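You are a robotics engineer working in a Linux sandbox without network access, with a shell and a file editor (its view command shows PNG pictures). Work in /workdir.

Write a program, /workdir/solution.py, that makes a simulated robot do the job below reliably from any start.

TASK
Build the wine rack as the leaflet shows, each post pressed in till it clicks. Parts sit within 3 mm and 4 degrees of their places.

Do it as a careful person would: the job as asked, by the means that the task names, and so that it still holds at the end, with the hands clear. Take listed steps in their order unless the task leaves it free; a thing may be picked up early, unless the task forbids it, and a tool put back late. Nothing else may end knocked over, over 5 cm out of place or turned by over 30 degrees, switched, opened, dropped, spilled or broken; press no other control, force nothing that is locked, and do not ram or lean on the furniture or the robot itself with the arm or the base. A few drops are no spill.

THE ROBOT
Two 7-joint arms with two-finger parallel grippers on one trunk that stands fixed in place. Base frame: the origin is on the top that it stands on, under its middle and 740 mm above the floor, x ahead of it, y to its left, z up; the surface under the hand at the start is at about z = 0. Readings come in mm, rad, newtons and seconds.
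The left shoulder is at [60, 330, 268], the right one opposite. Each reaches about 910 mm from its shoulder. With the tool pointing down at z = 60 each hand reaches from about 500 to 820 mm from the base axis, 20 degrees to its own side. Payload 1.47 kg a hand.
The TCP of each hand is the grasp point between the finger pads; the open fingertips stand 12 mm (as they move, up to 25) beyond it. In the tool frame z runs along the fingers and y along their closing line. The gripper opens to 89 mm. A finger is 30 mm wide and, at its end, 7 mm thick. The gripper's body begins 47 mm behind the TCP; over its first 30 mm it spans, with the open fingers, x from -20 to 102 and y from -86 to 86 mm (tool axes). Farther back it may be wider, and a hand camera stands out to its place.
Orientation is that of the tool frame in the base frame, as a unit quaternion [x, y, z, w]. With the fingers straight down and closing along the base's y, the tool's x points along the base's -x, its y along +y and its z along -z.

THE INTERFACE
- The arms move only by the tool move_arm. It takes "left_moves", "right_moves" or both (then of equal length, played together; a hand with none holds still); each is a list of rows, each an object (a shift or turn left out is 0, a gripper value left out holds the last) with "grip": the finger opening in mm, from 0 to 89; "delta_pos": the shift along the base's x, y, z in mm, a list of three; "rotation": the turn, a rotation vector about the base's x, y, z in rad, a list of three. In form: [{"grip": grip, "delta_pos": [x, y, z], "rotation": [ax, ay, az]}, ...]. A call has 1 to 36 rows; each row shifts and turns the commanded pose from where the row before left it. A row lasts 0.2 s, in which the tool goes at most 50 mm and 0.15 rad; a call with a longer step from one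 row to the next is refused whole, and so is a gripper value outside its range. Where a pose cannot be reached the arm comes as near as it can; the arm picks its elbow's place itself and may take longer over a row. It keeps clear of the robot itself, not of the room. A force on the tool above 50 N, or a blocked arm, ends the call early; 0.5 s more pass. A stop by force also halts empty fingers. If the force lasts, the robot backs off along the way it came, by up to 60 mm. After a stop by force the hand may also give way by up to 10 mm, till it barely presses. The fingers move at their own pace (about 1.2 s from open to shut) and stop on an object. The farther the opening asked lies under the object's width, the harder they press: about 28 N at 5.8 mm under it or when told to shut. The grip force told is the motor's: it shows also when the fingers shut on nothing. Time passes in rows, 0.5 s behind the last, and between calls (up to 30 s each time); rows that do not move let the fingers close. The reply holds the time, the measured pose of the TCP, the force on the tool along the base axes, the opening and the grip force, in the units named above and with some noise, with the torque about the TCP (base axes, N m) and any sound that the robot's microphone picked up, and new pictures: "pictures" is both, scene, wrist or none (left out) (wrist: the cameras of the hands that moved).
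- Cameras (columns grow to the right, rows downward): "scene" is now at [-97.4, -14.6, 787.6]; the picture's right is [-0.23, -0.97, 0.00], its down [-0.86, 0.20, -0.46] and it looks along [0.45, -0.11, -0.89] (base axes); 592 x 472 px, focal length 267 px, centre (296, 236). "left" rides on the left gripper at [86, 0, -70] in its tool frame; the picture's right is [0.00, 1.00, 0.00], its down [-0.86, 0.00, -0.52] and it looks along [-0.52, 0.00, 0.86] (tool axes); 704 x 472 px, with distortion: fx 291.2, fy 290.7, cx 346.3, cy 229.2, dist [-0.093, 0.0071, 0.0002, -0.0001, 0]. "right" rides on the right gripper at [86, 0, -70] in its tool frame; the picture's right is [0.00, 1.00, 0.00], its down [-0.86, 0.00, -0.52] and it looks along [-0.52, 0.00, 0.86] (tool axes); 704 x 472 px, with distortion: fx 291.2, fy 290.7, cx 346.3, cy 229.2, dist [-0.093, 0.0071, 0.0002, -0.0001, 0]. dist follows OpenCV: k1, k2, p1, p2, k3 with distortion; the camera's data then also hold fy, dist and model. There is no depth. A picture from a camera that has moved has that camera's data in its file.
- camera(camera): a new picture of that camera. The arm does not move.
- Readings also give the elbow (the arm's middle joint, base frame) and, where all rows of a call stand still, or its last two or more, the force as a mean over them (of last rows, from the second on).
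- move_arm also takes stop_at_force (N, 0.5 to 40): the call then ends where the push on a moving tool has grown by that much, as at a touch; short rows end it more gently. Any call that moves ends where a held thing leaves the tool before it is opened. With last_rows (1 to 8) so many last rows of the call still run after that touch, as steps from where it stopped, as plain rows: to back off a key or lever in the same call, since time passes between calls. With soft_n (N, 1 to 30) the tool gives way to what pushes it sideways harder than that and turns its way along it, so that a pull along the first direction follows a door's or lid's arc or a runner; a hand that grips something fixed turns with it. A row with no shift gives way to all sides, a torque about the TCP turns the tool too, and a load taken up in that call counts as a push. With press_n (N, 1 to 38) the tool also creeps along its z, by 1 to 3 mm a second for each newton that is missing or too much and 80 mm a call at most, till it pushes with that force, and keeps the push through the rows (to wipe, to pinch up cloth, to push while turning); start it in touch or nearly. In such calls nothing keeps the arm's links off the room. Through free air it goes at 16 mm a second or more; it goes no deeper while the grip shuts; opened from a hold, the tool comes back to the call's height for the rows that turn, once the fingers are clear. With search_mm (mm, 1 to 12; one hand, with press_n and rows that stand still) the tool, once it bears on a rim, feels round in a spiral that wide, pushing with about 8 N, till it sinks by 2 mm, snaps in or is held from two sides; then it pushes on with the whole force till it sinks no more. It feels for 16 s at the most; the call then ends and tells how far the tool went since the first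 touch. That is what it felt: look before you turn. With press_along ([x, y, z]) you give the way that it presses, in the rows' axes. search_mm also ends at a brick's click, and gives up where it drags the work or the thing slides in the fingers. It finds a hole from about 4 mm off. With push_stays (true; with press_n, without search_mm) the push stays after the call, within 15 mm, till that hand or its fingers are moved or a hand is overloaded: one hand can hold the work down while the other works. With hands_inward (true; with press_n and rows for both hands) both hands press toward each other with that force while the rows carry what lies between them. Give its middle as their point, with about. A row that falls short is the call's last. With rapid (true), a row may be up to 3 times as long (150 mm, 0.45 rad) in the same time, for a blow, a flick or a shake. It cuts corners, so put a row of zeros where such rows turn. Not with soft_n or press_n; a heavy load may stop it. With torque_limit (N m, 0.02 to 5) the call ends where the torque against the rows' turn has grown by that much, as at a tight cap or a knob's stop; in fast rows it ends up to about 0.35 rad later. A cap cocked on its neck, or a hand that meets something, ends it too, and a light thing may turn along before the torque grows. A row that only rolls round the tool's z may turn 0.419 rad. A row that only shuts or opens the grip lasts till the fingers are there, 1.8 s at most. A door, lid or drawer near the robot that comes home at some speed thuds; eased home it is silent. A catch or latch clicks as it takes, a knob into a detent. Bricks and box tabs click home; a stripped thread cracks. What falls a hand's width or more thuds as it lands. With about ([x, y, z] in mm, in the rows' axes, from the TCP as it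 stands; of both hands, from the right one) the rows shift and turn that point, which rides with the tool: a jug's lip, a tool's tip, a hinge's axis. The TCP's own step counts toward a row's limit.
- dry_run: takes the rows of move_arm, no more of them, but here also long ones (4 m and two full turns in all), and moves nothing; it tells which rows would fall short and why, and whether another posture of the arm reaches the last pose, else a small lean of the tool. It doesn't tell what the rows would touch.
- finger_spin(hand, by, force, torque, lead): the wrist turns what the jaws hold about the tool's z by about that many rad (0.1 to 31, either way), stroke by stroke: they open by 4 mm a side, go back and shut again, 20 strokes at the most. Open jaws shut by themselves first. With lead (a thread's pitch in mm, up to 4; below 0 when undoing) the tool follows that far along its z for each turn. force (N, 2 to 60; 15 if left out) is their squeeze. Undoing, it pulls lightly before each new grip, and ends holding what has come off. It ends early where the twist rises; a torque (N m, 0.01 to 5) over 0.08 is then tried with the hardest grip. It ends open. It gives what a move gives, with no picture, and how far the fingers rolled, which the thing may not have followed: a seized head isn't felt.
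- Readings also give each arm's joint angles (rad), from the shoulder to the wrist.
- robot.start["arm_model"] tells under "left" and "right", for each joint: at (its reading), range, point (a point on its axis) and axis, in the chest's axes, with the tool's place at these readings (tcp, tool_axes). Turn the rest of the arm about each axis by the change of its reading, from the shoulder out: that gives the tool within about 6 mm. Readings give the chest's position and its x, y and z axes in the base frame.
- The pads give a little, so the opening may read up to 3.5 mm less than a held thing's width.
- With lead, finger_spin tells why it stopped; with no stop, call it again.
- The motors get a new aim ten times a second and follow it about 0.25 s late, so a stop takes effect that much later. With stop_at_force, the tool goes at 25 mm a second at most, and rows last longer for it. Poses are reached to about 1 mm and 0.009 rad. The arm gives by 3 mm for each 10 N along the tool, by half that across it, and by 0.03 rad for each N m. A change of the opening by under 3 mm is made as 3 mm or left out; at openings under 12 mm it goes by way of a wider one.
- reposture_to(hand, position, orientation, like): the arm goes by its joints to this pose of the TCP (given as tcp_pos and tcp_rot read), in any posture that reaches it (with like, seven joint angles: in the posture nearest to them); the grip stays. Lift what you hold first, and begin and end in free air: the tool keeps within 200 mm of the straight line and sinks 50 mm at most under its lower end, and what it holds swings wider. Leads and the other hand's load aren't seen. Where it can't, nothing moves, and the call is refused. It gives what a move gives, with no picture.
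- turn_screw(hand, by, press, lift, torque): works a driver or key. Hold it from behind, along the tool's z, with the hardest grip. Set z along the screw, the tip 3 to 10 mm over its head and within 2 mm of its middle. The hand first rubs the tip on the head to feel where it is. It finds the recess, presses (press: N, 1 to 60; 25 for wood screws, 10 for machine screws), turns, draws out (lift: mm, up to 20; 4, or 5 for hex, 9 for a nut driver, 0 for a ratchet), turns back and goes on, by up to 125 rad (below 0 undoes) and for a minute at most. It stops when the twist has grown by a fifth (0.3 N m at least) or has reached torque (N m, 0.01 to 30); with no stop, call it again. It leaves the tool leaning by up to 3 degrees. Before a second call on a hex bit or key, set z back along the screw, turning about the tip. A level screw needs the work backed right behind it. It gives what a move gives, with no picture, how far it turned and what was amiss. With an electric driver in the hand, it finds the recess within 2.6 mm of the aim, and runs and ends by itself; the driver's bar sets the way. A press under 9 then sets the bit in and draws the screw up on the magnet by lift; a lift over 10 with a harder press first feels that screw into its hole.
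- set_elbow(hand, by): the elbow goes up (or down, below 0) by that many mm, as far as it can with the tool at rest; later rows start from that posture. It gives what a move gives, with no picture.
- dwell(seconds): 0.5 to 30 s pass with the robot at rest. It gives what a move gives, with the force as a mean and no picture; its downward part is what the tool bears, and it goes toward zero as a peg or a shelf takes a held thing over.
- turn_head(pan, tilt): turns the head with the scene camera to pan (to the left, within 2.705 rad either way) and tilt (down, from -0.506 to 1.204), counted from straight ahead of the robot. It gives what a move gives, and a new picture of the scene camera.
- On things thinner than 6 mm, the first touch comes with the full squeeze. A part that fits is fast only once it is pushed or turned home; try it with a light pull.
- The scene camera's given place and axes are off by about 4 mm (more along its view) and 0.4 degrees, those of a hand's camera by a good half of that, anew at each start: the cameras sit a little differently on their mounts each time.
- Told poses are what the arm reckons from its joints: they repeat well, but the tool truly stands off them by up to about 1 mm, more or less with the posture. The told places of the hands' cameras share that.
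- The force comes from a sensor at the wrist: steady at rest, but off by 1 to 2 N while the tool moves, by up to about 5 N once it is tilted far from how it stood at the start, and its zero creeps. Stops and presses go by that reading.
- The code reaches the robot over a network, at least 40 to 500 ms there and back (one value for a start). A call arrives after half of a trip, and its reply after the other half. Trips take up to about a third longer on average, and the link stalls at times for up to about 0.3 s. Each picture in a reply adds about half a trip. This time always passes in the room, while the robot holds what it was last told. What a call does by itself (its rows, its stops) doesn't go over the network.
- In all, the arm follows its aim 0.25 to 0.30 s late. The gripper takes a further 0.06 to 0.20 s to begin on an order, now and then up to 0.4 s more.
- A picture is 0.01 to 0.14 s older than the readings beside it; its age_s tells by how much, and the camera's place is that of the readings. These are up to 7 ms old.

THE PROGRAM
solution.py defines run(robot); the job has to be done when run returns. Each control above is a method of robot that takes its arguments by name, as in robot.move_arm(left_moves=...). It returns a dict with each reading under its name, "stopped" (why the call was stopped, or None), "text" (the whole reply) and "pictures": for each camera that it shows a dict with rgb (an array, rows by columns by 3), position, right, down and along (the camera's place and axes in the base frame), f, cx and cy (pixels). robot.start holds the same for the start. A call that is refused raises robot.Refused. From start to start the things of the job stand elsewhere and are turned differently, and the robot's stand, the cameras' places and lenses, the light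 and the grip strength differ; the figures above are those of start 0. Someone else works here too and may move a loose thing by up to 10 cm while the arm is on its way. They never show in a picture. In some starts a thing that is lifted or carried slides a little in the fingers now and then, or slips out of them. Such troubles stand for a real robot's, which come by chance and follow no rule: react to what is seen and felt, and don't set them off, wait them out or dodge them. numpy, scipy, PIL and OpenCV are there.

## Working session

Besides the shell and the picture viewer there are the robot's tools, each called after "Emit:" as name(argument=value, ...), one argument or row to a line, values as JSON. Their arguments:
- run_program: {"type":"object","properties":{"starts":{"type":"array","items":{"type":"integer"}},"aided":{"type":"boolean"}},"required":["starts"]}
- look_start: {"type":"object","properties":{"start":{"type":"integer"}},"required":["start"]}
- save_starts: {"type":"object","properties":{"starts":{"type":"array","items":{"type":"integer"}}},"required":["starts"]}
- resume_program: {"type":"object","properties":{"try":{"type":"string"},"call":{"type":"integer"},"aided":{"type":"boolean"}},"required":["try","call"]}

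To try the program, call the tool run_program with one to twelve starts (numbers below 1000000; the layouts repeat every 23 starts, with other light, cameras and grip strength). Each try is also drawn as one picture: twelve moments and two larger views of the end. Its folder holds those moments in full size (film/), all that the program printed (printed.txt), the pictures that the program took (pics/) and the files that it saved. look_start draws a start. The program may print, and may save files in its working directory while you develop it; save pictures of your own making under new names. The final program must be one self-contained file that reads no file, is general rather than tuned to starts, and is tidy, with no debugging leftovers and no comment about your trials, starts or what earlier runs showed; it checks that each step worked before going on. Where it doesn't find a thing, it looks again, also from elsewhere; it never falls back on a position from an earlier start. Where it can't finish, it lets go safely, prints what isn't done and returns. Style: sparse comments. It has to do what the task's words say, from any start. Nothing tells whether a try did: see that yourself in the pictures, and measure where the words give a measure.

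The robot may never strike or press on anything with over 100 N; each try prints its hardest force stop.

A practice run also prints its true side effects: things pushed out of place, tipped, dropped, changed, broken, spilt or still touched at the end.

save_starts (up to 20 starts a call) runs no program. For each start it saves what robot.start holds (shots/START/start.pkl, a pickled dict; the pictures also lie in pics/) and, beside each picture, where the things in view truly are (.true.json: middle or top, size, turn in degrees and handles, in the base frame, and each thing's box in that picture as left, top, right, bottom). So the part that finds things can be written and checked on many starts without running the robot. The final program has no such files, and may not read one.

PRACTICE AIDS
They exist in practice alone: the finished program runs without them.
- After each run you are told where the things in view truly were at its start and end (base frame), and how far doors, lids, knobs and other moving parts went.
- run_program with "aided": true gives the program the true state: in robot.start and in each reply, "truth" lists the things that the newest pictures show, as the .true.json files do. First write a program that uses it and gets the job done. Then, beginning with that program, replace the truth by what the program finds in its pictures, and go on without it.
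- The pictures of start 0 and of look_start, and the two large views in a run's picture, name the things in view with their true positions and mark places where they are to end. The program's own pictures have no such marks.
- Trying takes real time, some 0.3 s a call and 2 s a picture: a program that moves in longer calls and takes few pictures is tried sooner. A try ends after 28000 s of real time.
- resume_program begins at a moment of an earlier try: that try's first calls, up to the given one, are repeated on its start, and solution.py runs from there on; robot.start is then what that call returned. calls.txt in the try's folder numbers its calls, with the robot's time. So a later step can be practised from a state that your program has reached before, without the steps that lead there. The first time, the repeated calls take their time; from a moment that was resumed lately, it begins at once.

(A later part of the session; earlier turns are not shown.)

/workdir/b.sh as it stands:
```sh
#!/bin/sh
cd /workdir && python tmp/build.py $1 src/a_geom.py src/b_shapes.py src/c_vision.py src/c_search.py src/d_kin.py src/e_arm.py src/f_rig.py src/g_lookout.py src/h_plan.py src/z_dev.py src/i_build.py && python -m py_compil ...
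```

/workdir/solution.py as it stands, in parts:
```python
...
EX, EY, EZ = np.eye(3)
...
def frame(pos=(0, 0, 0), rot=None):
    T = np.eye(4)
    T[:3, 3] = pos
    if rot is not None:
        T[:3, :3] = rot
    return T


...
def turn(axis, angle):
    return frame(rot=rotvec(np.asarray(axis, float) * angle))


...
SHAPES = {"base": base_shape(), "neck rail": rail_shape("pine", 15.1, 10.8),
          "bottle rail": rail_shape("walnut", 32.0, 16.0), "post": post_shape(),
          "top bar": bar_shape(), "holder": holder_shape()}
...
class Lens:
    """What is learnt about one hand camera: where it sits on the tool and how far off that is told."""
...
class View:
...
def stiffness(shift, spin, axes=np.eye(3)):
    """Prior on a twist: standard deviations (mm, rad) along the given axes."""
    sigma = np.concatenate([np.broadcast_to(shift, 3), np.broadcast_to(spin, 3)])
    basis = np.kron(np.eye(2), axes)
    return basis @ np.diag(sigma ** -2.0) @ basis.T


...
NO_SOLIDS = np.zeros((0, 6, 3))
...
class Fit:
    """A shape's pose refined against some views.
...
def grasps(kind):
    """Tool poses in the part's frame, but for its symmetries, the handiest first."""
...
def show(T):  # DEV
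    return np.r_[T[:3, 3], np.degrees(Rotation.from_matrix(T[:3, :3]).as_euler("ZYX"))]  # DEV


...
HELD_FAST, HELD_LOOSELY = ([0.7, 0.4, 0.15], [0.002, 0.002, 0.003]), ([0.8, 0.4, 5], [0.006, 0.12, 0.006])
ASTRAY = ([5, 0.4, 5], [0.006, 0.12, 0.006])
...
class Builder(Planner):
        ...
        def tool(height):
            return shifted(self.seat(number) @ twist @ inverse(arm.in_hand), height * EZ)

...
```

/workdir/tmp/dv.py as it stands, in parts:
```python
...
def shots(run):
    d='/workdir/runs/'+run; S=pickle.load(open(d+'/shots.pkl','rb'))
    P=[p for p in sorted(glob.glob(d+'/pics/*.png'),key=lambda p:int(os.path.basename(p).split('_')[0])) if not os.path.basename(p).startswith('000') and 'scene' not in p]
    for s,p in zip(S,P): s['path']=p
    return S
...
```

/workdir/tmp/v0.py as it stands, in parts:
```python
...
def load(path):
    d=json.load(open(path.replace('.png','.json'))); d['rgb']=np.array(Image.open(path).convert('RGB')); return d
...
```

View /workdir/tmp/m.png

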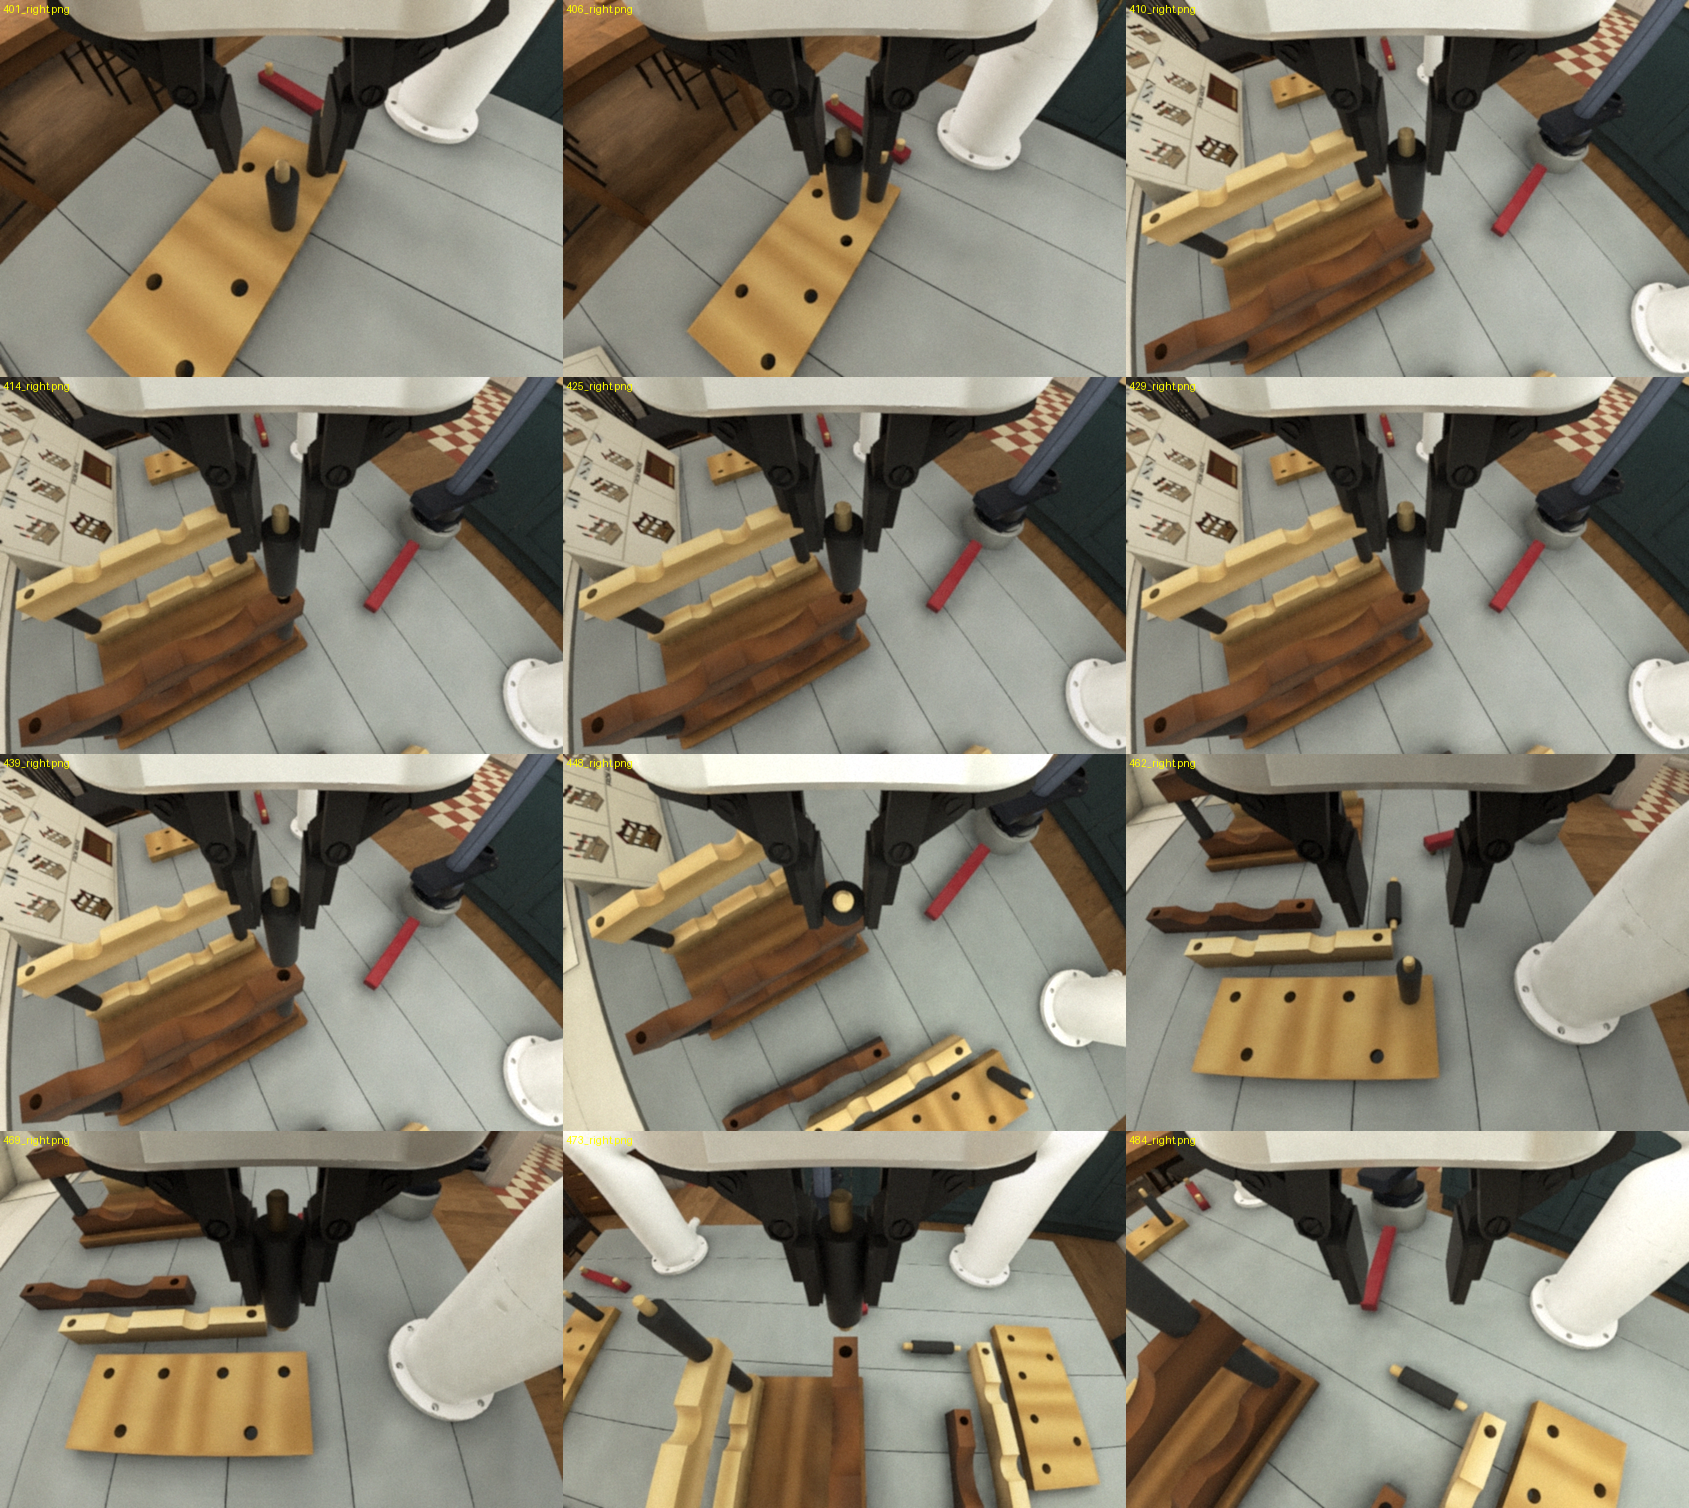

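```bash
cd /workdir && cmp solution.py tmp/solution_final_048.py && echo "final 048 saved"
./b.sh && cat src/h_plan.py | sed -n 1,140p
```

```text
final 048 saved
2286 solution.py
from g_lookout import *  # DEV


# ---------------------------------------------------------------- choosing parts, hands and grasps

HOVER, DRAG = 110.0, 120.0
LIFTS = (HOVER, 170, 230)
DOWNWARD = turn(EY, np.pi)
WHOLE_RACK = span((-126, 126), (-81, 81), (0, 265))[None]
Grasp = collections.namedtuple("Grasp", "pose width cost")
Hold = collections.namedtuple("Hold", "arm grasp tool opening posture cost")


@functools.cache
def symmetries(kind):
    count = 12 if kind == "post" else 2
    return np.array([turn(EZ, 2 * np.pi * k / count) for k in range(count)])


@functools.cache
def grasps(kind):
    """Tool poses in the part's frame, but for its symmetries, the handiest first."""
    found = []
    if kind == "post":
        for (height, extra), pitch in itertools.product(((20, 0), (8, 1), (-20, 2)), range(-180, 180, 15)):
            for back in (0, 19) if 25 < abs(pitch) < 155 else (0,):
                pose = frame(height * EZ) @ turn(EY, math.radians(pitch)) @ DOWNWARD @ frame(-back * EZ)
                found.append(Grasp(pose, WIDTH, extra + abs(pitch) / 9 + (pitch > 0) / 4 + back / 40))
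    else:
        height, middle = (18.0, BAR_MIDDLE) if kind == "top bar" else (RAIL_HEIGHT, 0)
        alongs = (0, 25, -25, 45, -45) if kind == "top bar" else (0, 25, -25, 55, -55, 90, -90)
        for along, roll, pitch in itertools.product(alongs, range(4), (0, 15, -15, 30, -30, 45, -45, 60, -60)):
            width, depth = (height, WIDTH) if roll % 2 else (WIDTH, height)
            for short in (-3, 6, 11) if kind == "top bar" else (6, 13):
                angle = math.radians(pitch)
                centre = depth / 2 - short - 25 * math.cos(angle) - 15 * abs(math.sin(angle))
                pose = (frame([along, 0, middle]) @ turn(EX, roll * np.pi / 2) @ frame(-centre * EZ)
                        @ turn(EY, angle) @ DOWNWARD)
                found.append(Grasp(pose, width, (along / 40) ** 2 + abs(pitch) / 15 + short / 8 + (depth - short < 10) + 0.5))
    own, usable = SHAPES[kind].solids, []
    for grasp in found:
        before_camera = clearance(placed(grasp.pose, box(EYE, [1, 1, 1])[None])[None], own, 45)[0]
        if before_camera > 25 and clearance(placed(grasp.pose, gripper_solids(grasp.width + 3))[None], own)[0] > 0.5:
            usable.append(grasp._replace(cost=grasp.cost + (45 - before_camera) / 5))
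    return sorted(usable, key=lambda grasp: grasp.cost)


def way_out(tool):
    """Upward as far as that goes without a finger crossing the part."""
    return unit(EZ - tool[..., :3, 1] * tool[..., 2, 1, None])


def closing_hand(width, opening):
    return np.concatenate([gripper_solids(opening), gripper_solids(width)[:6]])


def elbow_room(tools, hand, obstacles):
    """The least gap round the hand on its way down to each of these poses."""
    room, out = np.full(len(tools), 10.0), way_out(tools)
    for height in (0, 25, 55, *LIFTS):
        open_ = room > 0
        moved = tools[open_]
        moved[:, :3, 3] += height * out[open_]
        room[open_] = np.minimum(room[open_], clearance(placed(moved, hand), obstacles, 10))
    return room


class Planner(Lookout):
    def __init__(self, robot):
        super().__init__(robot)
        self.grudges = collections.Counter()

    def hold(self, arm, kind, pose, grasp, without=(), tilt=0.65, onward=None):
        """The cheapest way for this hand to be at this grasp of a part in this pose, if there is one."""
        tools = pose @ symmetries(kind) @ grasp.pose
        tools = tools[(tools[:, 2, 2] < 0.1) & (np.abs(tools[:, 2, 1]) < tilt)]
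        if not len(tools):
            return None
        obstacles = self.obstacles(arm, without, parked=True)
        costs, openings = np.full(len(tools), np.inf), np.zeros(len(tools))
        for spare in (22, 13, 7):
            todo = costs > (22 - spare) / 10
            room = elbow_room(tools[todo], closing_hand(grasp.width, grasp.width + spare), obstacles)
            cost = np.full(len(tools), np.inf)
            cost[todo] = np.where(room > 2.5, (10 - room) / 6 + (22 - spare) / 10, np.inf)
            openings[cost < costs], costs = grasp.width + spare, np.minimum(cost, costs)
        holds = []
        for tool, opening, cost in zip(tools, openings, costs):
            if np.isfinite(cost):
                path = [shifted(tool, height * way_out(tool)) for height in np.linspace(HOVER, 0, 4)]
                path += [] if onward is None else [shifted(tool, share * onward) for share in (0.3, 0.6, 1)]
                if clearance(placed(np.array(path), gripper_solids(grasp.width)), obstacles).min() < 2.5:
                    continue
                posture, effort = arm.stance(path, gripper_solids(opening), obstacles)
                if posture is not None:
                    holds.append(Hold(arm, grasp, tool, opening, posture, cost + effort))
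        return min(holds, key=lambda hold: hold.cost, default=None)

    def seat_hold(self, arm, kind, seat, grasp, without=()):
        return self.hold(arm, kind, seat, grasp, without, tilt=0.12)

    def preference(self, part, arm):
        """Parts that hem in a rail come first."""
        rails = [rail.solids for rail in self.loose() if rail.kind in RAILS and rail is not part]
        hems = 70 - clearance(part.solids[None], np.concatenate([NO_SOLIDS, *rails]), 70)[0]
        return self.grudges[part, arm] - hems / 15 + 1.5 * (not self.other(arm).is_parked())

    def turn_of(self, part):
        """What lies on or by the rack is taken first; of each kind of rail the outermost is kept for the top."""
        middle = np.mean([other.first_seen[1] for other in self.parts])
        peers = [other for other in self.parts if other.kind == part.kind]
        outermost = max(peers, key=lambda other: (other.catches is False, abs(other.first_seen[1] - middle)))
        return (self.grudges[part] // 3 + (part.kind in RAILS and part is outermost)
                - self.on_rack(part) - 2 * (self.off_base(part.position) < 45))

    def plan_fetch(self, parts, seat):
        """One of these parts and a hold on it from which it can be seated, directly or by way of the other hand."""
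        liking = {(part, arm): self.preference(part, arm) for part in parts for arm in self.arms}
        return self.plan_direct(parts[0].kind, seat, parts, liking) or self.plan_relay(parts[0].kind, seat, liking)

    def frees(self, part, way, seat):
        """Whether a part could be fetched once it has been drawn this way."""
        start, part.pose = part.pose, shifted(part.pose, way)
        choice = self.plan_fetch([part], seat)
        part.pose = start
        return bool(choice)

    def plan_drag(self, part, seat):
        """A fingertip hold on top of a part, and a free way to draw it off from what hems it in, lengthwise if that can be."""
        others, (low, high) = np.concatenate([self.solids([part]), self.scenery, POLE]), self.table
        tall = np.concatenate([placed(self.rack[0].pose, WHOLE_RACK), self.scenery, *(arm.column for arm in self.arms)])
        nearest = tall[clearance(tall[:, None], part.solids, 900).argmin()]
        length, off = part.pose[:3, part.shape.half.argmax()], (part.position - nearest[0]) * [1, 1, 0]
        ways = np.array(sorted((DRAG * rotvec(EZ * k * np.pi / 6) @ unit(length * [1, 1, 0]) for k in range(12)),
                               key=lambda way: -abs(way @ length) - way @ unit(off) / 10))
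        ways = [way for way in (*ways, *ways / 2) if np.linalg.norm(off + way) > np.linalg.norm(off) + 30
                and (np.abs((part.position + way)[:2] - (low + high) / 2) < (high - low) / 2 - 60).all()
                and all(sunk(part.shape, shifted(part.pose, share * way), others) < 4 for share in (0.2, 0.4, 0.7, 1))]
        tops = [part.pose[:3, :3] @ point for point, normal in part.shape.skin if part.pose[2, :3] @ normal > 0.6]
        leans = [*self.random.permutation([0.25, -0.25, 0.5, -0.5]), 0.8]
```

Emit:
run_program(
  starts=[288],
)

```text
start 288: the program ran to its end; ended at 835 s after 540 calls; force stops 0; side effects: none; picture: runs/049_start288/film.png
truly, at the start (base frame, mm): wine rack base middle [462.0, 7.0, 18.0], turned 2.0 degrees; neck rail middle [442.0, 142.0, 18.0], turned 175.0 degrees; bottle rail middle [365.0, -201.0, 18.0], turned -19.0 degrees; neck rail middle [486.0, 205.0, 18.0], turned -173.0 degrees; bottle rail middle [386.0, -329.0, 18.0], turned -8.0 degrees; neck rail middle [390.0, 275.0, 18.0], turned -178.0 degrees; bottle rail middle [176.0, -125.0, 18.0], turned 105.0 degrees; top bar middle [141.0, 54.0, 16.0], turned -68.0 degrees; rack post middle [245.0, 335.0, 51.0], turned -90.0 degrees; rack post middle [310.0, 335.0, 51.0], turned -90.0 degrees; rack post middle [245.0, -415.0, 51.0], turned -90.0 degrees; rack post middle [310.0, -415.0, 51.0], turned -90.0 degrees; rack post middle [375.0, 335.0, 51.0], turned -90.0 degrees; rack post middle [440.0, 335.0, 51.0], turned -90.0 degrees; rack post middle [375.0, -415.0, 51.0], turned -90.0 degrees; rack post middle [440.0, -415.0, 51.0], turned -90.0 degrees
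truly, at the end (base frame, mm): wine rack base middle [461.0, 7.0, 18.0], turned 2.0 degrees; neck rail middle [463.0, -58.0, 40.0], turned -178.0 degrees; bottle rail middle [459.0, 72.0, 40.0], turned 2.0 degrees; neck rail middle [463.0, -59.0, 142.0], turned -178.0 degrees; bottle rail middle [459.0, 72.0, 142.0], turned 2.0 degrees; neck rail middle [463.0, -59.0, 244.0], turned -178.0 degrees; bottle rail middle [459.0, 72.0, 244.0], turned -178.0 degrees; top bar middle [350.0, 2.0, 264.0], turned 2.0 degrees; top bar middle [571.0, 11.0, 264.0], turned 2.0 degrees; rack post middle [349.0, 68.0, 193.0], turned -85.0 degrees; rack post middle [573.0, -54.0, 91.0], turned -141.0 degrees; rack post middle [569.0, 76.0, 193.0], turned 129.0 degrees; rack post middle [573.0, -55.0, 193.0], turned -48.0 degrees; rack post middle [354.0, -62.0, 91.0], turned -177.0 degrees; rack post middle [349.0, 68.0, 91.0], turned -152.0 degrees; rack post middle [354.0, -63.0, 193.0], turned -23.0 degrees
The wine rack is built.
```

```bash
cd /workdir && cat x.sh && cat > tmp/x_288.py <<'E'
def run(robot):
    s = robot.start
    print(s["right_tcp_pos"], s["right_force"], s["right_gripper_width"], s["stopped"])
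    robot.camera(camera="right")
E
./x.sh tmp/x_288.py
```

```text
#!/bin/sh
cd /workdir && python tmp/build.py src/a_geom.py src/b_shapes.py src/c_vision.py src/c_search.py src/d_kin.py src/e_arm.py src/f_rig.py src/g_lookout.py src/h_plan.py src/z_dev.py src/i_build.py $1 && python -m py_compile solution.py
```

Emit:
resume_program(
  try="048_start288",
  call=376,
)

```text
start 288: the program ran to its end; ended at 577 s after 1 calls; force stops 0; side effects: wj rack bottle post2 is still touched; picture: runs/050_start288/film.png
truly, at the start (base frame, mm): wine rack base middle [462.0, 7.0, 18.0], turned 2.0 degrees; neck rail middle [442.0, 142.0, 18.0], turned 175.0 degrees; bottle rail middle [365.0, -201.0, 18.0], turned -19.0 degrees; neck rail middle [486.0, 205.0, 18.0], turned -173.0 degrees; bottle rail middle [386.0, -329.0, 18.0], turned -8.0 degrees; neck rail middle [390.0, 275.0, 18.0], turned -178.0 degrees; bottle rail middle [176.0, -125.0, 18.0], turned 105.0 degrees; top bar middle [141.0, 54.0, 16.0], turned -68.0 degrees; rack post middle [245.0, 335.0, 51.0], turned -90.0 degrees; rack post middle [310.0, 335.0, 51.0], turned -90.0 degrees; rack post middle [245.0, -415.0, 51.0], turned -90.0 degrees; rack post middle [310.0, -415.0, 51.0], turned -90.0 degrees; rack post middle [375.0, 335.0, 51.0], turned -90.0 degrees; rack post middle [440.0, 335.0, 51.0], turned -90.0 degrees; rack post middle [375.0, -415.0, 51.0], turned -90.0 degrees; rack post middle [440.0, -415.0, 51.0], turned -90.0 degrees
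truly, at the end (base frame, mm): wine rack base middle [462.0, 9.0, 18.0], turned 3.0 degrees; neck rail middle [466.0, -56.0, 142.0], turned -177.0 degrees; bottle rail middle [458.0, 73.0, 40.0], turned 3.0 degrees; neck rail middle [466.0, -56.0, 40.0], turned -177.0 degrees; bottle rail middle [458.0, 73.0, 142.0], turned 3.0 degrees; neck rail middle [390.0, 275.0, 18.0], turned -178.0 degrees; bottle rail middle [491.0, 220.0, 18.0], turned 180.0 degrees; top bar middle [141.0, 54.0, 16.0], turned -68.0 degrees; rack post middle [245.0, 335.0, 51.0], turned -90.0 degrees; rack post middle [348.0, 67.0, 91.0], turned -95.0 degrees; rack post middle [245.0, -415.0, 51.0], turned -90.0 degrees; rack post middle [266.0, 180.0, 47.0], turned -34.0 degrees; rack post middle [356.0, -63.0, 91.0], turned -149.0 degrees; rack post middle [575.0, -49.0, 91.0], turned -74.0 degrees; rack post middle [356.0, -63.0, 193.0], turned -30.0 degrees; rack post middle [568.0, 80.0, 91.0], turned -51.0 degrees
[266.5, 181.3, 98.7] [-0.5, -0.1, 17.8] 21.6 None
```

```bash
cd /workdir && cat src/z_dev.py src/c_vision.py; grep -n "def slid_by" -A22 src/*.py; ls runs/049_start288
```

```text
import pickle, time  # DEV
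np.set_printoptions(precision=2, suppress=True, linewidth=200)  # DEV
SHOTS, CALLS, T0, TRACE = [], [0], time.time(), open("trace.txt", "w")  # DEV


def trace(control, arguments, reply):  # DEV
    CALLS[0] += 1  # DEV
    h = arguments.get("hand") or ("left" if "left_moves" in arguments else "right")  # DEV
    rows = arguments.get(h + "_moves", [])  # DEV
    opts = {k: v for k, v in arguments.items() if k not in ("hand", "position", "orientation", "like", "left_moves", "right_moves")}  # DEV
    extra = [l for l in reply["text"].split("\n") if not l.startswith(("left_", "right_", "chest", "head", "clock", "left joints", "right joints"))]  # DEV
    what = "rep dq %.2f" % np.abs(np.array(arguments["like"]) - reply[h + "_joint angles"]).max() if "like" in arguments else "%d rows %s %s" % (len(rows), np.round(np.sum([r.get("delta_pos", [0, 0, 0]) for r in rows], 0), 1), rows[0].get("grip", "") if rows else "")  # DEV
    TRACE.write("   #%d t=%.0f/%.0f %s %s %s -> %s F%s w%.1f %s" % (CALLS[0], reply["clock"], time.time() - T0, h, what, opts or "", reply[h + "_tcp_pos"], reply[h + "_force"], reply[h + "_gripper_width"], extra or "") + "\n"); TRACE.flush()  # DEV


def keep_picture(rig, arm, picture, view, reply):  # DEV
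    CALLS[0] += 1  # DEV
    meta = {k: v for k, v in picture.items() if k != "rgb"}  # DEV
    view.number = CALLS[0]  # DEV
    SHOTS.append(dict(n=CALLS[0], truth=reply.get("truth"), hand=arm.name, meta=meta, pose=arm.pose, opening=arm.opening, blockers=view.blockers, error=arm.lens.error, white=arm.lens.white, grasp=arm.grasp.pose if arm.held else None, parts=[(p.kind, p.pose, p is arm.held) for p in rig.parts]))  # DEV
    pickle.dump(SHOTS, open("shots.pkl", "wb"))  # DEV


def show(T):  # DEV
    return np.r_[T[:3, 3], np.degrees(Rotation.from_matrix(T[:3, :3]).as_euler("ZYX"))]  # DEV


def report(*words):  # DEV
    TRACE.write(" ".join(str(round(w, 2) if isinstance(w, float) else w) for w in words) + "\n"); TRACE.flush()  # DEV
from b_shapes import *  # DEV


# ---------------------------------------------------------------- pictures

COLOURS = {"table": [(-0.65, 0, 0), (0.15, 0, 0)],
           "cream": [(-0.2, 0.07, 0.09), (0.45, 0.05, 0.05)],
           "base": [(-0.65, 0.37, 0.45), (-0.05, 0.32, 0.44)],
           "pine": [(-0.7, 0.23, 0.36), (0, 0.2, 0.36), (0.4, 0.07, 0.21)],
           "ochre": [(-0.6, 0.27, 0.48), (0.1, 0.24, 0.45)],
           "walnut": [(-1.7, 0.31, 0.22), (-0.6, 0.43, 0.37)],
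           "black": [(-1.6, 0.14, 0.15), (-1.9, 0.03, 0.02), (-1.0, 0.05, 0.04)],
           "red": [(-1.3, 0.8, -0.06), (-0.5, 1.0, -0.13)]}
UNSEEN, OTHER = -2, -1
LABEL = {name: number for number, name in enumerate(COLOURS)}


def tones(rgb, white):
    """Log brightness, red over green and green over blue, relative to the table's colour."""
    return np.log(rgb / white + 0.04) @ np.array([[1 / 3, 1, 0], [1 / 3, -1, 1], [1 / 3, 0, -1]])


def colour_labels(rgb, white):
    tone = tones(rgb.reshape(-1, 3), white)
    misses = []
    for name, corners in COLOURS.items():
        spread = np.array([0.3, 0.12, 0.07] if name == "red" else [0.2, 0.035, 0.05])
        samples = np.concatenate([np.linspace(a, b, 4) for a, b in zip(corners, corners[1:])]) / spread
        scaled = tone / spread
        misses.append(((samples ** 2).sum(1) - 2 * scaled @ samples.T).min(1) + (scaled ** 2).sum(1))
    return np.where(np.min(misses, 0) < 9, np.argmin(misses, 0), OTHER).astype(np.int8).reshape(rgb.shape[:-1])


def lattice(xs, ys, zs):
    return np.stack(np.meshgrid(xs, ys, zs, indexing="ij"), -1).reshape(-1, 3).astype(float)


TABLE_SPOTS = lattice(np.arange(0, 700, 16), np.arange(-480, 480, 16), [0])


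def first_hits(eye, points, solids):
    """At what share of the way from the eye to each point a solid is met; 1 if none is."""
    if not len(solids) or not len(points):
        return np.ones(len(points))
    middle = points.mean(0)
    ray, radius = middle - eye, np.linalg.norm(points - middle, axis=1).max()
    t = np.clip((solids[:, 0] - eye) @ ray / (ray @ ray), 0, 1)
    off = np.linalg.norm(solids[:, 0] - eye - t[:, None] * ray, axis=1)
    solids = solids[off < radius + np.linalg.norm(solids[:, 4], axis=1)]
    axes, half = solids[:, 1:4], solids[:, None, 4]
    origin = np.einsum("kij,kj->ki", axes, eye - solids[:, 0])[:, None]
    way = (points - eye) @ np.swapaxes(axes, 1, 2)
    way[np.abs(way) < 1e-9] = 1e-9
    a, b = (-half - origin) / way, (half - origin) / way
    enter, leave = np.minimum(a, b).max(-1), np.maximum(a, b).min(-1)
    rod = solids[:, 5, 0] > 0
    o, w = origin[rod, :, :2], way[rod, :, :2]
    ww, ow = (w * w).sum(-1), (o * w).sum(-1)
    root = np.sqrt(np.maximum(ow ** 2 - ww * ((o * o).sum(-1) - half[rod, :, 0] ** 2), 0))
    enter[rod], leave[rod] = np.maximum(enter[rod], (-ow - root) / ww), np.minimum(leave[rod], (-ow + root) / ww)
    return np.where((enter < leave) & (leave > 0), enter, 1).min(0, initial=1)


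class Lens:
    """What is learnt about one hand camera: where it sits on the tool and how far off that is told."""

    def __init__(self):
        self.mount, self.count, self.error, self.white = np.eye(4), 0, np.eye(4), None

    def note(self, mount):
        self.count += 1
        self.mount = blend(self.mount, mount, 1 / self.count)


class View:
    def __init__(self, picture, lens, tool, opening):
        axes = np.array([picture["right"], picture["down"], picture["along"]]).T
        self.told = frame(picture["position"], Rotation.from_matrix(axes).as_matrix())
        self.lens = lens
        lens.note(inverse(tool) @ self.told)
        self.tool = self.told @ inverse(lens.mount)
        self.focal = np.array([picture["f"], picture.get("fy", picture["f"])])
        self.centre = np.array([picture["cx"], picture["cy"]])
        self.dist = np.array(picture.get("dist", np.zeros(5)), float)
        self.image = cv2.GaussianBlur(np.asarray(picture["rgb"], np.float32), (0, 0), 0.7)
        self.size = np.array(self.image.shape[1::-1])
        self.fingers = placed(self.tool, gripper_solids(opening)[:11])
        self.blockers = np.zeros((0, 6, 3))

    @property
    def pose(self):
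        return self.told @ self.lens.error

    def pixels(self, local):
        depth = np.maximum(local[..., 2], 1.0)
        x, y = np.clip(local[..., 0] / depth, -2, 2), np.clip(local[..., 1] / depth, -2, 2)
        k1, k2, p1, p2, k3 = self.dist
        r2 = x * x + y * y
        scale = 1 + r2 * (k1 + r2 * (k2 + r2 * k3))
        return np.stack([x * scale + 2 * p1 * x * y + p2 * (r2 + 2 * x * x),
                         y * scale + p1 * (r2 + 2 * y * y) + 2 * p2 * x * y], -1) * self.focal + self.centre

    def project(self, points):
        return self.pixels(apply(inverse(self.pose), points))

    def inside(self, pixels, margin=4):
        return ((pixels > margin) & (pixels < self.size - 1 - margin)).all(-1)

    def sees(self, points, solids=()):
        seen = self.inside(self.project(points))
        blockers = np.concatenate([grown(self.fingers, 1.0), self.blockers, *solids])
        seen[seen] = first_hits(self.pose[:3, 3], points[seen], blockers) >= 1
        return seen

    def sample(self, pixels):
        grid = pixels.astype(np.float32)
        return cv2.remap(self.image, grid[..., 0], grid[..., 1], cv2.INTER_LINEAR, borderMode=cv2.BORDER_REPLICATE)

    def colours_at(self, points):
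        return self.sample(self.project(points)[None])[0] if len(points) else np.zeros((0, 3))

    def table_colours(self):
        return self.colours_at(TABLE_SPOTS[self.sees(TABLE_SPOTS)])

    def white(self):
        """The table's colour at this picture's exposure."""
        tone = tones(self.table_colours(), self.lens.white)
        level = tone[(np.abs(tone[:, 1:]) < 0.025).all(1) & (tone[:, 0] > -0.7), 0]
        return self.lens.white * (np.exp(np.percentile(level, 60)) - 0.04 if len(level) > 15 else 1)

    def labels(self):
        return colour_labels(self.image[::2, ::2], self.white)

    def labels_at(self, points, solids, table):
        """The colour shown at each point, leaving out what the solids hide and what lies beside the table."""
        eye, cell = self.pose[:3, 3], 4
        grid = lattice(*(np.arange(cell / 2, size, cell) for size in self.size), [0])[:, None, :2]
        flat = cv2.undistortPoints((grid - self.centre) / self.focal, np.eye(3), self.dist)[:, 0]
        rays = unit(np.c_[flat, np.ones(len(flat))]) @ self.pose[:3, :3].T
        solids = np.concatenate([self.fingers, self.blockers, solids])
        depth = np.concatenate([2000 * first_hits(eye, eye + 2000 * some, solids) for some in np.array_split(rays, 24)])
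        ground = eye + rays * eye[2] / np.maximum(-rays[:, 2:], 1e-6)
        beside = ((ground[:, :2] < table[0]) | (ground[:, :2] > table[1])).any(1)
        shape = (-1, len(np.arange(cell / 2, self.size[1], cell)))
        depth = cv2.erode(depth.reshape(shape), np.ones((3, 3)))
        local = apply(inverse(self.pose), points)
        pixels = self.pixels(local)
        seen = np.flatnonzero(self.inside(pixels))
        u, v = pixels[seen].T
        coarse = (u / cell).astype(int), (v / cell).astype(int)
        shown = self.labels[(v / 2 + 0.5).astype(int), (u / 2 + 0.5).astype(int)]
        masked = (np.linalg.norm(local[seen], axis=1) > depth[coarse]) | beside.reshape(shape)[coarse] & (shown != LABEL["red"])
        labels = np.full(len(points), UNSEEN, np.int8)
        labels[seen] = np.where(masked, UNSEEN, shown)
        return labels


# ---------------------------------------------------------------- fitting shapes to edges

def outline(view, shape, pose, others):
    """Points (part frame) of the edges that this view should show, with tangents and weights."""
    eye = apply(inverse(pose), view.pose[:3, 3])
    points, tangents, face_a, face_b, weights = np.moveaxis(shape.edges, 1, 0)
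    sight = unit(eye - points)
    facing = np.stack([(face_a * sight).sum(1), (face_b * sight).sum(1)])
    blurred = (np.abs(facing.min(0) - 0.06) < 0.06) & (np.linalg.norm(eye - points, axis=1) > 120)
    keep = (facing.max(0) > 0.1) & ~blurred
    points, tangents, weights = [points[keep]], [tangents[keep]], [weights[keep, 0]]
    toward = (eye - shape.sides[:, :3]) * [1, 1, 0]
    ratio = shape.sides[:, 3:4] / np.maximum(np.linalg.norm(toward, axis=1, keepdims=True), 1e-6)
    keep = ratio[:, 0] < 0.5
    sides, toward, ratio = shape.sides[keep], unit(toward[keep]), ratio[keep]
    for s in SIGNS:
        points.append(sides[:, :3] + sides[:, 3:4] * (ratio * toward + s * np.sqrt(1 - ratio ** 2) * np.cross(EZ, toward)))
        tangents.append(np.tile(EZ, (len(sides), 1)))
        weights.append(sides[:, 4])
    points, tangents, weights = np.concatenate(points), np.concatenate(tangents), np.concatenate(weights)
    own = placed(pose, grown(shape.solids, -0.9))
    seen = view.sees(apply(pose, points), [own, others])
    return points[seen], tangents[seen], weights[seen]


class Matches:
    """The picture's edges nearest to a shape's outline, searched across the outline."""

    def __init__(self, view, shape, pose, others, reach_mm, least_px=2.0):
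        self.view = view
        self.points, tangents, self.weights = outline(view, shape, pose, others)
        self.expected = self.weights.copy()
        self.pixels = self.normals = np.zeros((0, 2))
        if not len(self.points):
            return
        to_camera = inverse(view.pose) @ pose
        local = apply(to_camera, self.points)
        pixels = view.pixels(local)
        along = unit(view.pixels(apply(to_camera, self.points + 0.2 * tangents)) - pixels)
        self.normals = along[:, ::-1] * [1, -1]
        reach = np.clip(reach_mm * view.focal[0] / np.linalg.norm(local, axis=1), least_px, 30)[:, None]
        steps = np.arange(-np.ceil(reach.max()) - 2, np.ceil(reach.max()) + 2.1, 0.5)
        across = pixels[:, None] + steps[:, None] * self.normals[:, None]
        profile = sum(view.sample(across + k * along[:, None]) for k in (-1.2, 0, 1.2)) / 3
        change, steps = profile[:, 4:] - profile[:, :-4], steps[2:-2]
        level = cv2.blur(profile.mean(-1), (9, 1))[:, 2:-2] + 30
        slope = np.sqrt((change ** 2).mean(-1) + 3 * change.var(-1))
        strength = slope / level
        peak = np.zeros(slope.shape, bool)
        peak[:, 1:-1] = (slope[:, 1:-1] >= slope[:, 2:]) & (slope[:, 1:-1] > slope[:, :-2])
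        score = peak * (np.abs(steps) <= reach) * np.minimum(strength, 0.25) * np.exp(-0.7 * (steps / reach) ** 2)
        rows, best = np.arange(len(score)), np.clip(score.argmax(1), 1, len(steps) - 2)
        a, b, c = slope[rows, best - 1], slope[rows, best], slope[rows, best + 1]
        offset = steps[best] + 0.25 * np.clip((a - c) / np.minimum(a - 2 * b + c, -1e-6), -1, 1)
        self.pixels = pixels + offset[:, None] * self.normals
        self.weights = self.weights * (score[rows, best] > 0) * np.clip((strength[rows, best] - 0.025) / 0.06, 0, 1)

    def linearise(self, pose):
        """Misfits (px) and their slopes for a twist of the part (base axes, about its middle) and of the lens."""
        camera = self.view.pose
        world = apply(pose, self.points)
        local = apply(inverse(camera), world)
        pixels = self.view.pixels(local)
        misfit = ((pixels - self.pixels) * self.normals).sum(1)
        slope = np.stack([((self.view.pixels(local + 0.1 * e) - pixels) * self.normals).sum(1) * 10 for e in np.eye(3)], 1)
        in_base = slope @ camera[:3, :3].T
        return misfit, np.hstack([in_base, np.cross(world - pose[:3, 3], in_base)]), -np.hstack([slope, np.cross(local, slope)])

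    def trust(self, misfit, scale):
        return self.weights / (1 + (misfit / scale) ** 2) ** 2


def twisted(pose, twist):
    turned = Rotation.from_rotvec(twist[3:]) * Rotation.from_matrix(pose[:3, :3])
    return frame(pose[:3, 3] + twist[:3], turned.as_matrix())


def stiffness(shift, spin, axes=np.eye(3)):
    """Prior on a twist: standard deviations (mm, rad) along the given axes."""
    sigma = np.concatenate([np.broadcast_to(shift, 3), np.broadcast_to(spin, 3)])
    basis = np.kron(np.eye(2), axes)
    return basis @ np.diag(sigma ** -2.0) @ basis.T


ON_TABLE = stiffness([20, 20, 0.02], [2e-4, 2e-4, 0.3])
NO_SOLIDS = np.zeros((0, 6, 3))


class Part:
    """A thing of the job. `prior` tells which ways it is free to have moved, `catches` whether posts click into it."""

    def __init__(self, kind, pose, prior=ON_TABLE):
        self.kind, self.shape, self.pose, self.prior = kind, SHAPES[kind], pose, prior
        self.first_seen, self.catches = pose[:3, 3], None

    @property
    def solids(self):
        return placed(self.pose, self.shape.solids)

    @property
    def position(self):
        return self.pose[:3, 3]


class Fit:
    """A shape's pose refined against some views.

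    `support` is the share of its outline that they show; `evidence` also grows with the outline's length.
    """

    def __init__(self, shape, pose, views, others=NO_SOLIDS, prior=ON_TABLE, reach=(6.0, 3.0, 1.0)):
        self.pose, self.prior = pose, prior
        for reach_mm in reach:
            matches = [Matches(view, shape, self.pose, others, reach_mm) for view in views]
            matches = [m for m in matches if len(m.points)]
            for scale in (0.8 + reach_mm, 0.8 + reach_mm / 2, 0.7 + reach_mm / 4):
                self.information = prior.copy()
                pull = prior @ np.concatenate(step_between(pose, self.pose))
                for match in matches:
                    misfit, slope, _ = match.linearise(self.pose)
                    weighted = slope.T * match.trust(misfit, scale)
                    self.information += weighted @ slope
                    pull += weighted @ misfit
                self.pose = twisted(self.pose, -np.linalg.solve(self.information, pull))
        self.seen = sum(match.expected.sum() for match in matches)
        found = sum(match.trust(match.linearise(self.pose)[0], 1.8).sum() for match in matches)
        self.support, self.evidence = found / max(self.seen, 1.0), found - self.seen / 2


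def calibrate(parts, views, solids_besides):
    """Refines the parts' poses and the hand cameras' errors together."""
    lenses = list({id(view.lens): view.lens for view in views}.values())
    starts = [part.pose for part in parts]
    priors = [part.prior for part in parts] + [stiffness(3.0, 0.006)] * len(lenses)
    size = 6 * (len(parts) + len(lenses))
    for reach_mm in (7.0, 5.0, 3.0, 2.0, 1.0):
        matches = [(i, Matches(view, part.shape, part.pose, others, reach_mm))
                   for i, (part, others) in enumerate(zip(parts, map(solids_besides, parts))) for view in views]
        for scale in (0.8 + reach_mm, 0.8 + reach_mm / 2, 0.6 + reach_mm / 4):
            information, pull = np.zeros((size, size)), np.zeros(size)
            offsets = [step_between(start, part.pose) for start, part in zip(starts, parts)]
            offsets += [step_between(np.eye(4), lens.error) for lens in lenses]
            for i, (prior, offset) in enumerate(zip(priors, offsets)):
                information[6 * i:6 * i + 6, 6 * i:6 * i + 6] = prior
                pull[6 * i:6 * i + 6] = prior @ np.concatenate(offset)
            for i, match in matches:
                if len(match.points):
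                    misfit, of_part, of_lens = match.linearise(parts[i].pose)
                    j = len(parts) + lenses.index(match.view.lens)
                    index = np.r_[6 * i:6 * i + 6, 6 * j:6 * j + 6]
                    slope = np.hstack([of_part, of_lens])
                    weighted = slope.T * match.trust(misfit, scale)
                    information[np.ix_(index, index)] += weighted @ slope
                    pull[index] += weighted @ misfit
            step = -np.linalg.solve(information, pull).reshape(-1, 6)
            for part, twist in zip(parts, step):
                part.pose = twisted(part.pose, twist)
            for lens, twist in zip(lenses, step[len(parts):]):
                lens.error = lens.error @ twisted(np.eye(4), twist)


def tint(shape, pose, views, others):
    """The share of the shape's visible faces that show its colour."""
    points, normals = apply(pose, shape.skin[:, 0] - 2 * shape.skin[:, 1]), shape.skin[:, 1] @ pose[:3, :3].T
    own, labels = placed(pose, grown(shape.solids, -1)), [np.zeros(0, np.int8)]
    for view in views:
        seen = (unit(view.pose[:3, 3] - points) * normals).sum(1) > 0.4
        seen[seen] = view.sees(points[seen] + 3 * normals[seen], [own, others])
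        labels.append(colour_labels(view.colours_at(points[seen]), view.white))
    labels = np.concatenate(labels)
    return ((labels == LABEL[shape.colour]).sum() + 0.5) / (len(labels) + 1)
src/c_search.py:132:def slid_by(shape, pose, views, solids):
src/c_search.py-133-    """How far along its length a top bar lies from this pose, by where the views show red. Its edges hardly tell."""
src/c_search.py-134-    if shape.colour != "red":
src/c_search.py-135-        return 0
src/c_search.py-136-    spots, slides = apply(pose, lattice(np.arange(-190, 191, 2), [0], [BAR_MIDDLE])), np.arange(-110, 111, 2)
src/c_search.py-137-    misses = np.abs(slides) / 20
src/c_search.py-138-    for view in views:
src/c_search.py-139-        eye, seen = view.pose[:3, 3], spots[view.sees(spots, [solids])]
src/c_search.py-140-        red = tones(view.colours_at(seen), view.white) @ [0, 1, -1] > 0.4
src/c_search.py-141-        for k, slide in enumerate(slides):
src/c_search.py-142-            own = placed(pose @ frame(slide * EX), shape.solids)
src/c_search.py-143-            to_body, to_pegs = (first_hits(eye, 2 * seen - eye, some) for some in (own[:1], own[1:]))
src/c_search.py-144-            misses[k] += np.where(to_body < to_pegs, ~red, red / 2).sum()
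src/c_search.py-145-    slide = slides[misses.argmin()]
src/c_search.py-146-    report("      red", slide, misses.min(), misses[slides == 0])  # DEV
src/c_search.py-147-    return slide if abs(slide) > 5 else 0
src/c_search.py-148-
src/c_search.py-149-
src/c_search.py-150-def fit_sliding(shape, pose, views, solids, prior):
src/c_search.py-151-    """A fit that is also tried some way along the part's length, where few edges tell its place."""
src/c_search.py-152-    first = Fit(shape, pose, views, solids, prior, WIDE_REACH)
src/c_search.py-153-    steps = np.arange(1, 5 if shape.half.max() > 100 else 3)
src/c_search.py-154-    slides = {*(9 * steps), *(-9 * steps), slid_by(shape, first.pose, views, solids)} - {0}
calls.txt
film
film.png
pics
printed.txt
shots.pkl
solution.py
trace.txt
```

```bash
cd /workdir && ./b.sh && cp solution.py tmp/dev_sol.py && cp tmp/solution_final_048.py solution.py && cat > tmp/ih.py <<'E'
import sys, json, pickle, time, os
os.chdir('/workdir/tmp')
from dev_sol import *
from PIL import Image
S = pickle.load(open('../runs/049_start288/shots.pkl', 'rb'))
s = [s for s in S if s['hand'] == 'right'][-1]
lens = Lens(); lens.error, lens.white = s['error'], s['white']
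def told(m): return frame(m['position'], Rotation.from_matrix(np.array([m['right'], m['down'], m['along']]).T).as_matrix())
mount = inverse(s['pose']) @ told(s['meta'])
g = grasps('post')[0]
print(show(g.pose))
for n in (406, 410, 414, 425, 429, 439, 448):
    m = json.load(open(f'../runs/048_start288/pics/{n}_right.json')); m['rgb'] = np.array(Image.open(f'../runs/048_start288/pics/{n}_right.png').convert('RGB'))
    view = View(m, lens, told(m) @ inverse(mount), 21.6)
    axes = view.tool[:3, :3]
    def fitted(start, freedom, reach):
        return Fit(SHAPES['post'], view.tool @ start @ inverse(g.pose), [view], NO_SOLIDS, stiffness(*freedom, axes), reach)
    merit = lambda fit: fit.support * min(fit.seen / 35, 1)
    f = fitted(np.eye(4), HELD_FAST, (2, 1.2, .8))
    print(n, 'fast', round(merit(f), 2))
    for z in (-9, 0, 9, 18, 27, 36):
        t = time.time()
        f = max((fitted(frame([x, 0, z]) @ turn(EY, a), ASTRAY, (6, 3, 1.5, .8)) for x in (0, -10, 10) for a in (0, -.12, .12, -.3, .3)), key=merit)
        print('    ', z, show(inverse(view.tool) @ f.pose @ g.pose), round(merit(f), 2), round(f.seen), round(time.time() - t, 2))
E
python tmp/ih.py
```

```text
2286 solution.py
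[  0.   0.  20. 180.   0. 180.]
406 fast 0.16
     -9 [ -8.47   0.43  -9.72   0.   -17.64   0.1 ] 0.42 36 0.12
     0 [ 9.9  -1.15  0.32 -0.01  4.98 -0.3 ] 0.4 92 0.12
     9 [12.15 -0.83  7.15 -0.    0.32  0.14] 0.43 92 0.12
     18 [ 0.74  1.03 29.24 -0.    1.69  0.26] 0.65 96 0.12
     27 [ 0.87  1.05 33.75  0.   -0.54  0.24] 0.84 95 0.12
     36 [ 0.18  1.07 34.54  0.   -0.12  0.25] 0.85 96 0.12
410 fast 0.23
     -9 [ -7.02   0.38 -10.25  -0.   -18.68   0.03] 0.43 38 0.12
     0 [-3.56  0.68 -4.16 -0.    5.47 -0.04] 0.35 55 0.12
     9 [ 2.87  0.62 18.16  0.01 -2.41 -0.25] 0.37 84 0.12
     18 [ 0.56  1.03 34.04 -0.02 -0.05  0.27] 0.86 97 0.12
     27 [ 0.62  1.01 33.   -0.03 -2.45  0.2 ] 0.72 95 0.12
     36 [-0.09  1.05 34.81 -0.02  0.32  0.28] 0.87 97 0.12
414 fast 0.26
     -9 [ -5.57   0.53 -11.22   0.   -19.21   0.06] 0.47 38 0.11
     0 [ -7.12   0.42  -2.15  -0.   -17.05   0.38] 0.33 64 0.12
     9 [ 3.26  0.66 17.53  0.01 -3.75 -0.24] 0.38 84 0.12
     18 [ 0.61  1.04 34.12 -0.02  0.33  0.26] 0.84 97 0.12
     27 [ 2.04  0.96 34.82 -0.   -2.88  0.13] 0.7 96 0.12
     36 [-0.18  1.05 35.02 -0.    0.79  0.25] 0.85 97 0.12
425 fast 0.26
     -9 [ -7.55   0.45  -9.83   0.   -20.19   0.08] 0.45 37 0.11
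     0 [ -6.17   0.4   -3.06   0.01 -18.62   0.37] 0.35 64 0.12
     9 [ 1.3   0.23 18.56 -0.    3.59  0.03] 0.41 87 0.12
     18 [ 0.89  0.86 31.34 -0.04 -1.92  0.98] 0.8 96 0.12
     27 [ 0.25  0.86 32.   -0.05 -1.76  1.  ] 0.81 96 0.12
     36 [-0.15  0.86 32.51  0.01 -1.39  1.  ] 0.81 96 0.12
429 fast 0.26
     -9 [ -4.84   0.58 -12.11   0.01 -13.81   0.21] 0.41 33 0.12
     0 [-2.16  0.7  -5.1   0.01  3.74  0.22] 0.36 54 0.12
     9 [  7.96   0.43  11.27   0.   -12.61  -0.02] 0.4 74 0.12
     18 [ 1.06  0.85 31.05 -0.04 -2.31  0.97] 0.8 96 0.12
     27 [ 0.49  0.86 31.65 -0.04 -2.17  0.99] 0.8 96 0.12
     36 [-0.29  0.85 32.54  0.01 -1.56  1.  ] 0.81 96 0.12
439 fast 0.28
     -9 [ -7.19   0.27 -10.89   0.   -21.13   0.04] 0.44 35 0.11
     0 [-4.85  0.72 -3.62  0.    6.57  0.28] 0.35 56 0.12
     9 [ 12.73  -0.01   6.44  -0.   -17.71  -0.25] 0.44 77 0.12
     18 [ 0.34  0.86 29.83 -0.03 -3.75  1.13] 0.8 96 0.12
     27 [-0.25  0.86 30.51 -0.04 -3.46  1.14] 0.81 96 0.12
     36 [-0.91  0.86 31.25 -0.04 -3.13  1.12] 0.81 96 0.12
448 fast 0.14
     -9 [-7.23  0.48 -8.68  0.   -7.04  0.06] 0.29 38 0.11
     0 [  6.99  -0.05   2.6   -0.   -12.72  -0.  ] 0.25 72 0.12
     9 [  5.91  -0.13   1.95  -0.   -17.03   0.17] 0.31 67 0.12
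     18 [  9.55   0.83  18.03  -0.   -16.14   0.32] 0.41 88 0.12
     27 [  6.86   0.69  19.03   0.01 -21.35   0.34] 0.48 87 0.12
     36 [-2.73  0.34 39.68  0.   -9.27  0.11] 0.38 94 0.12
```

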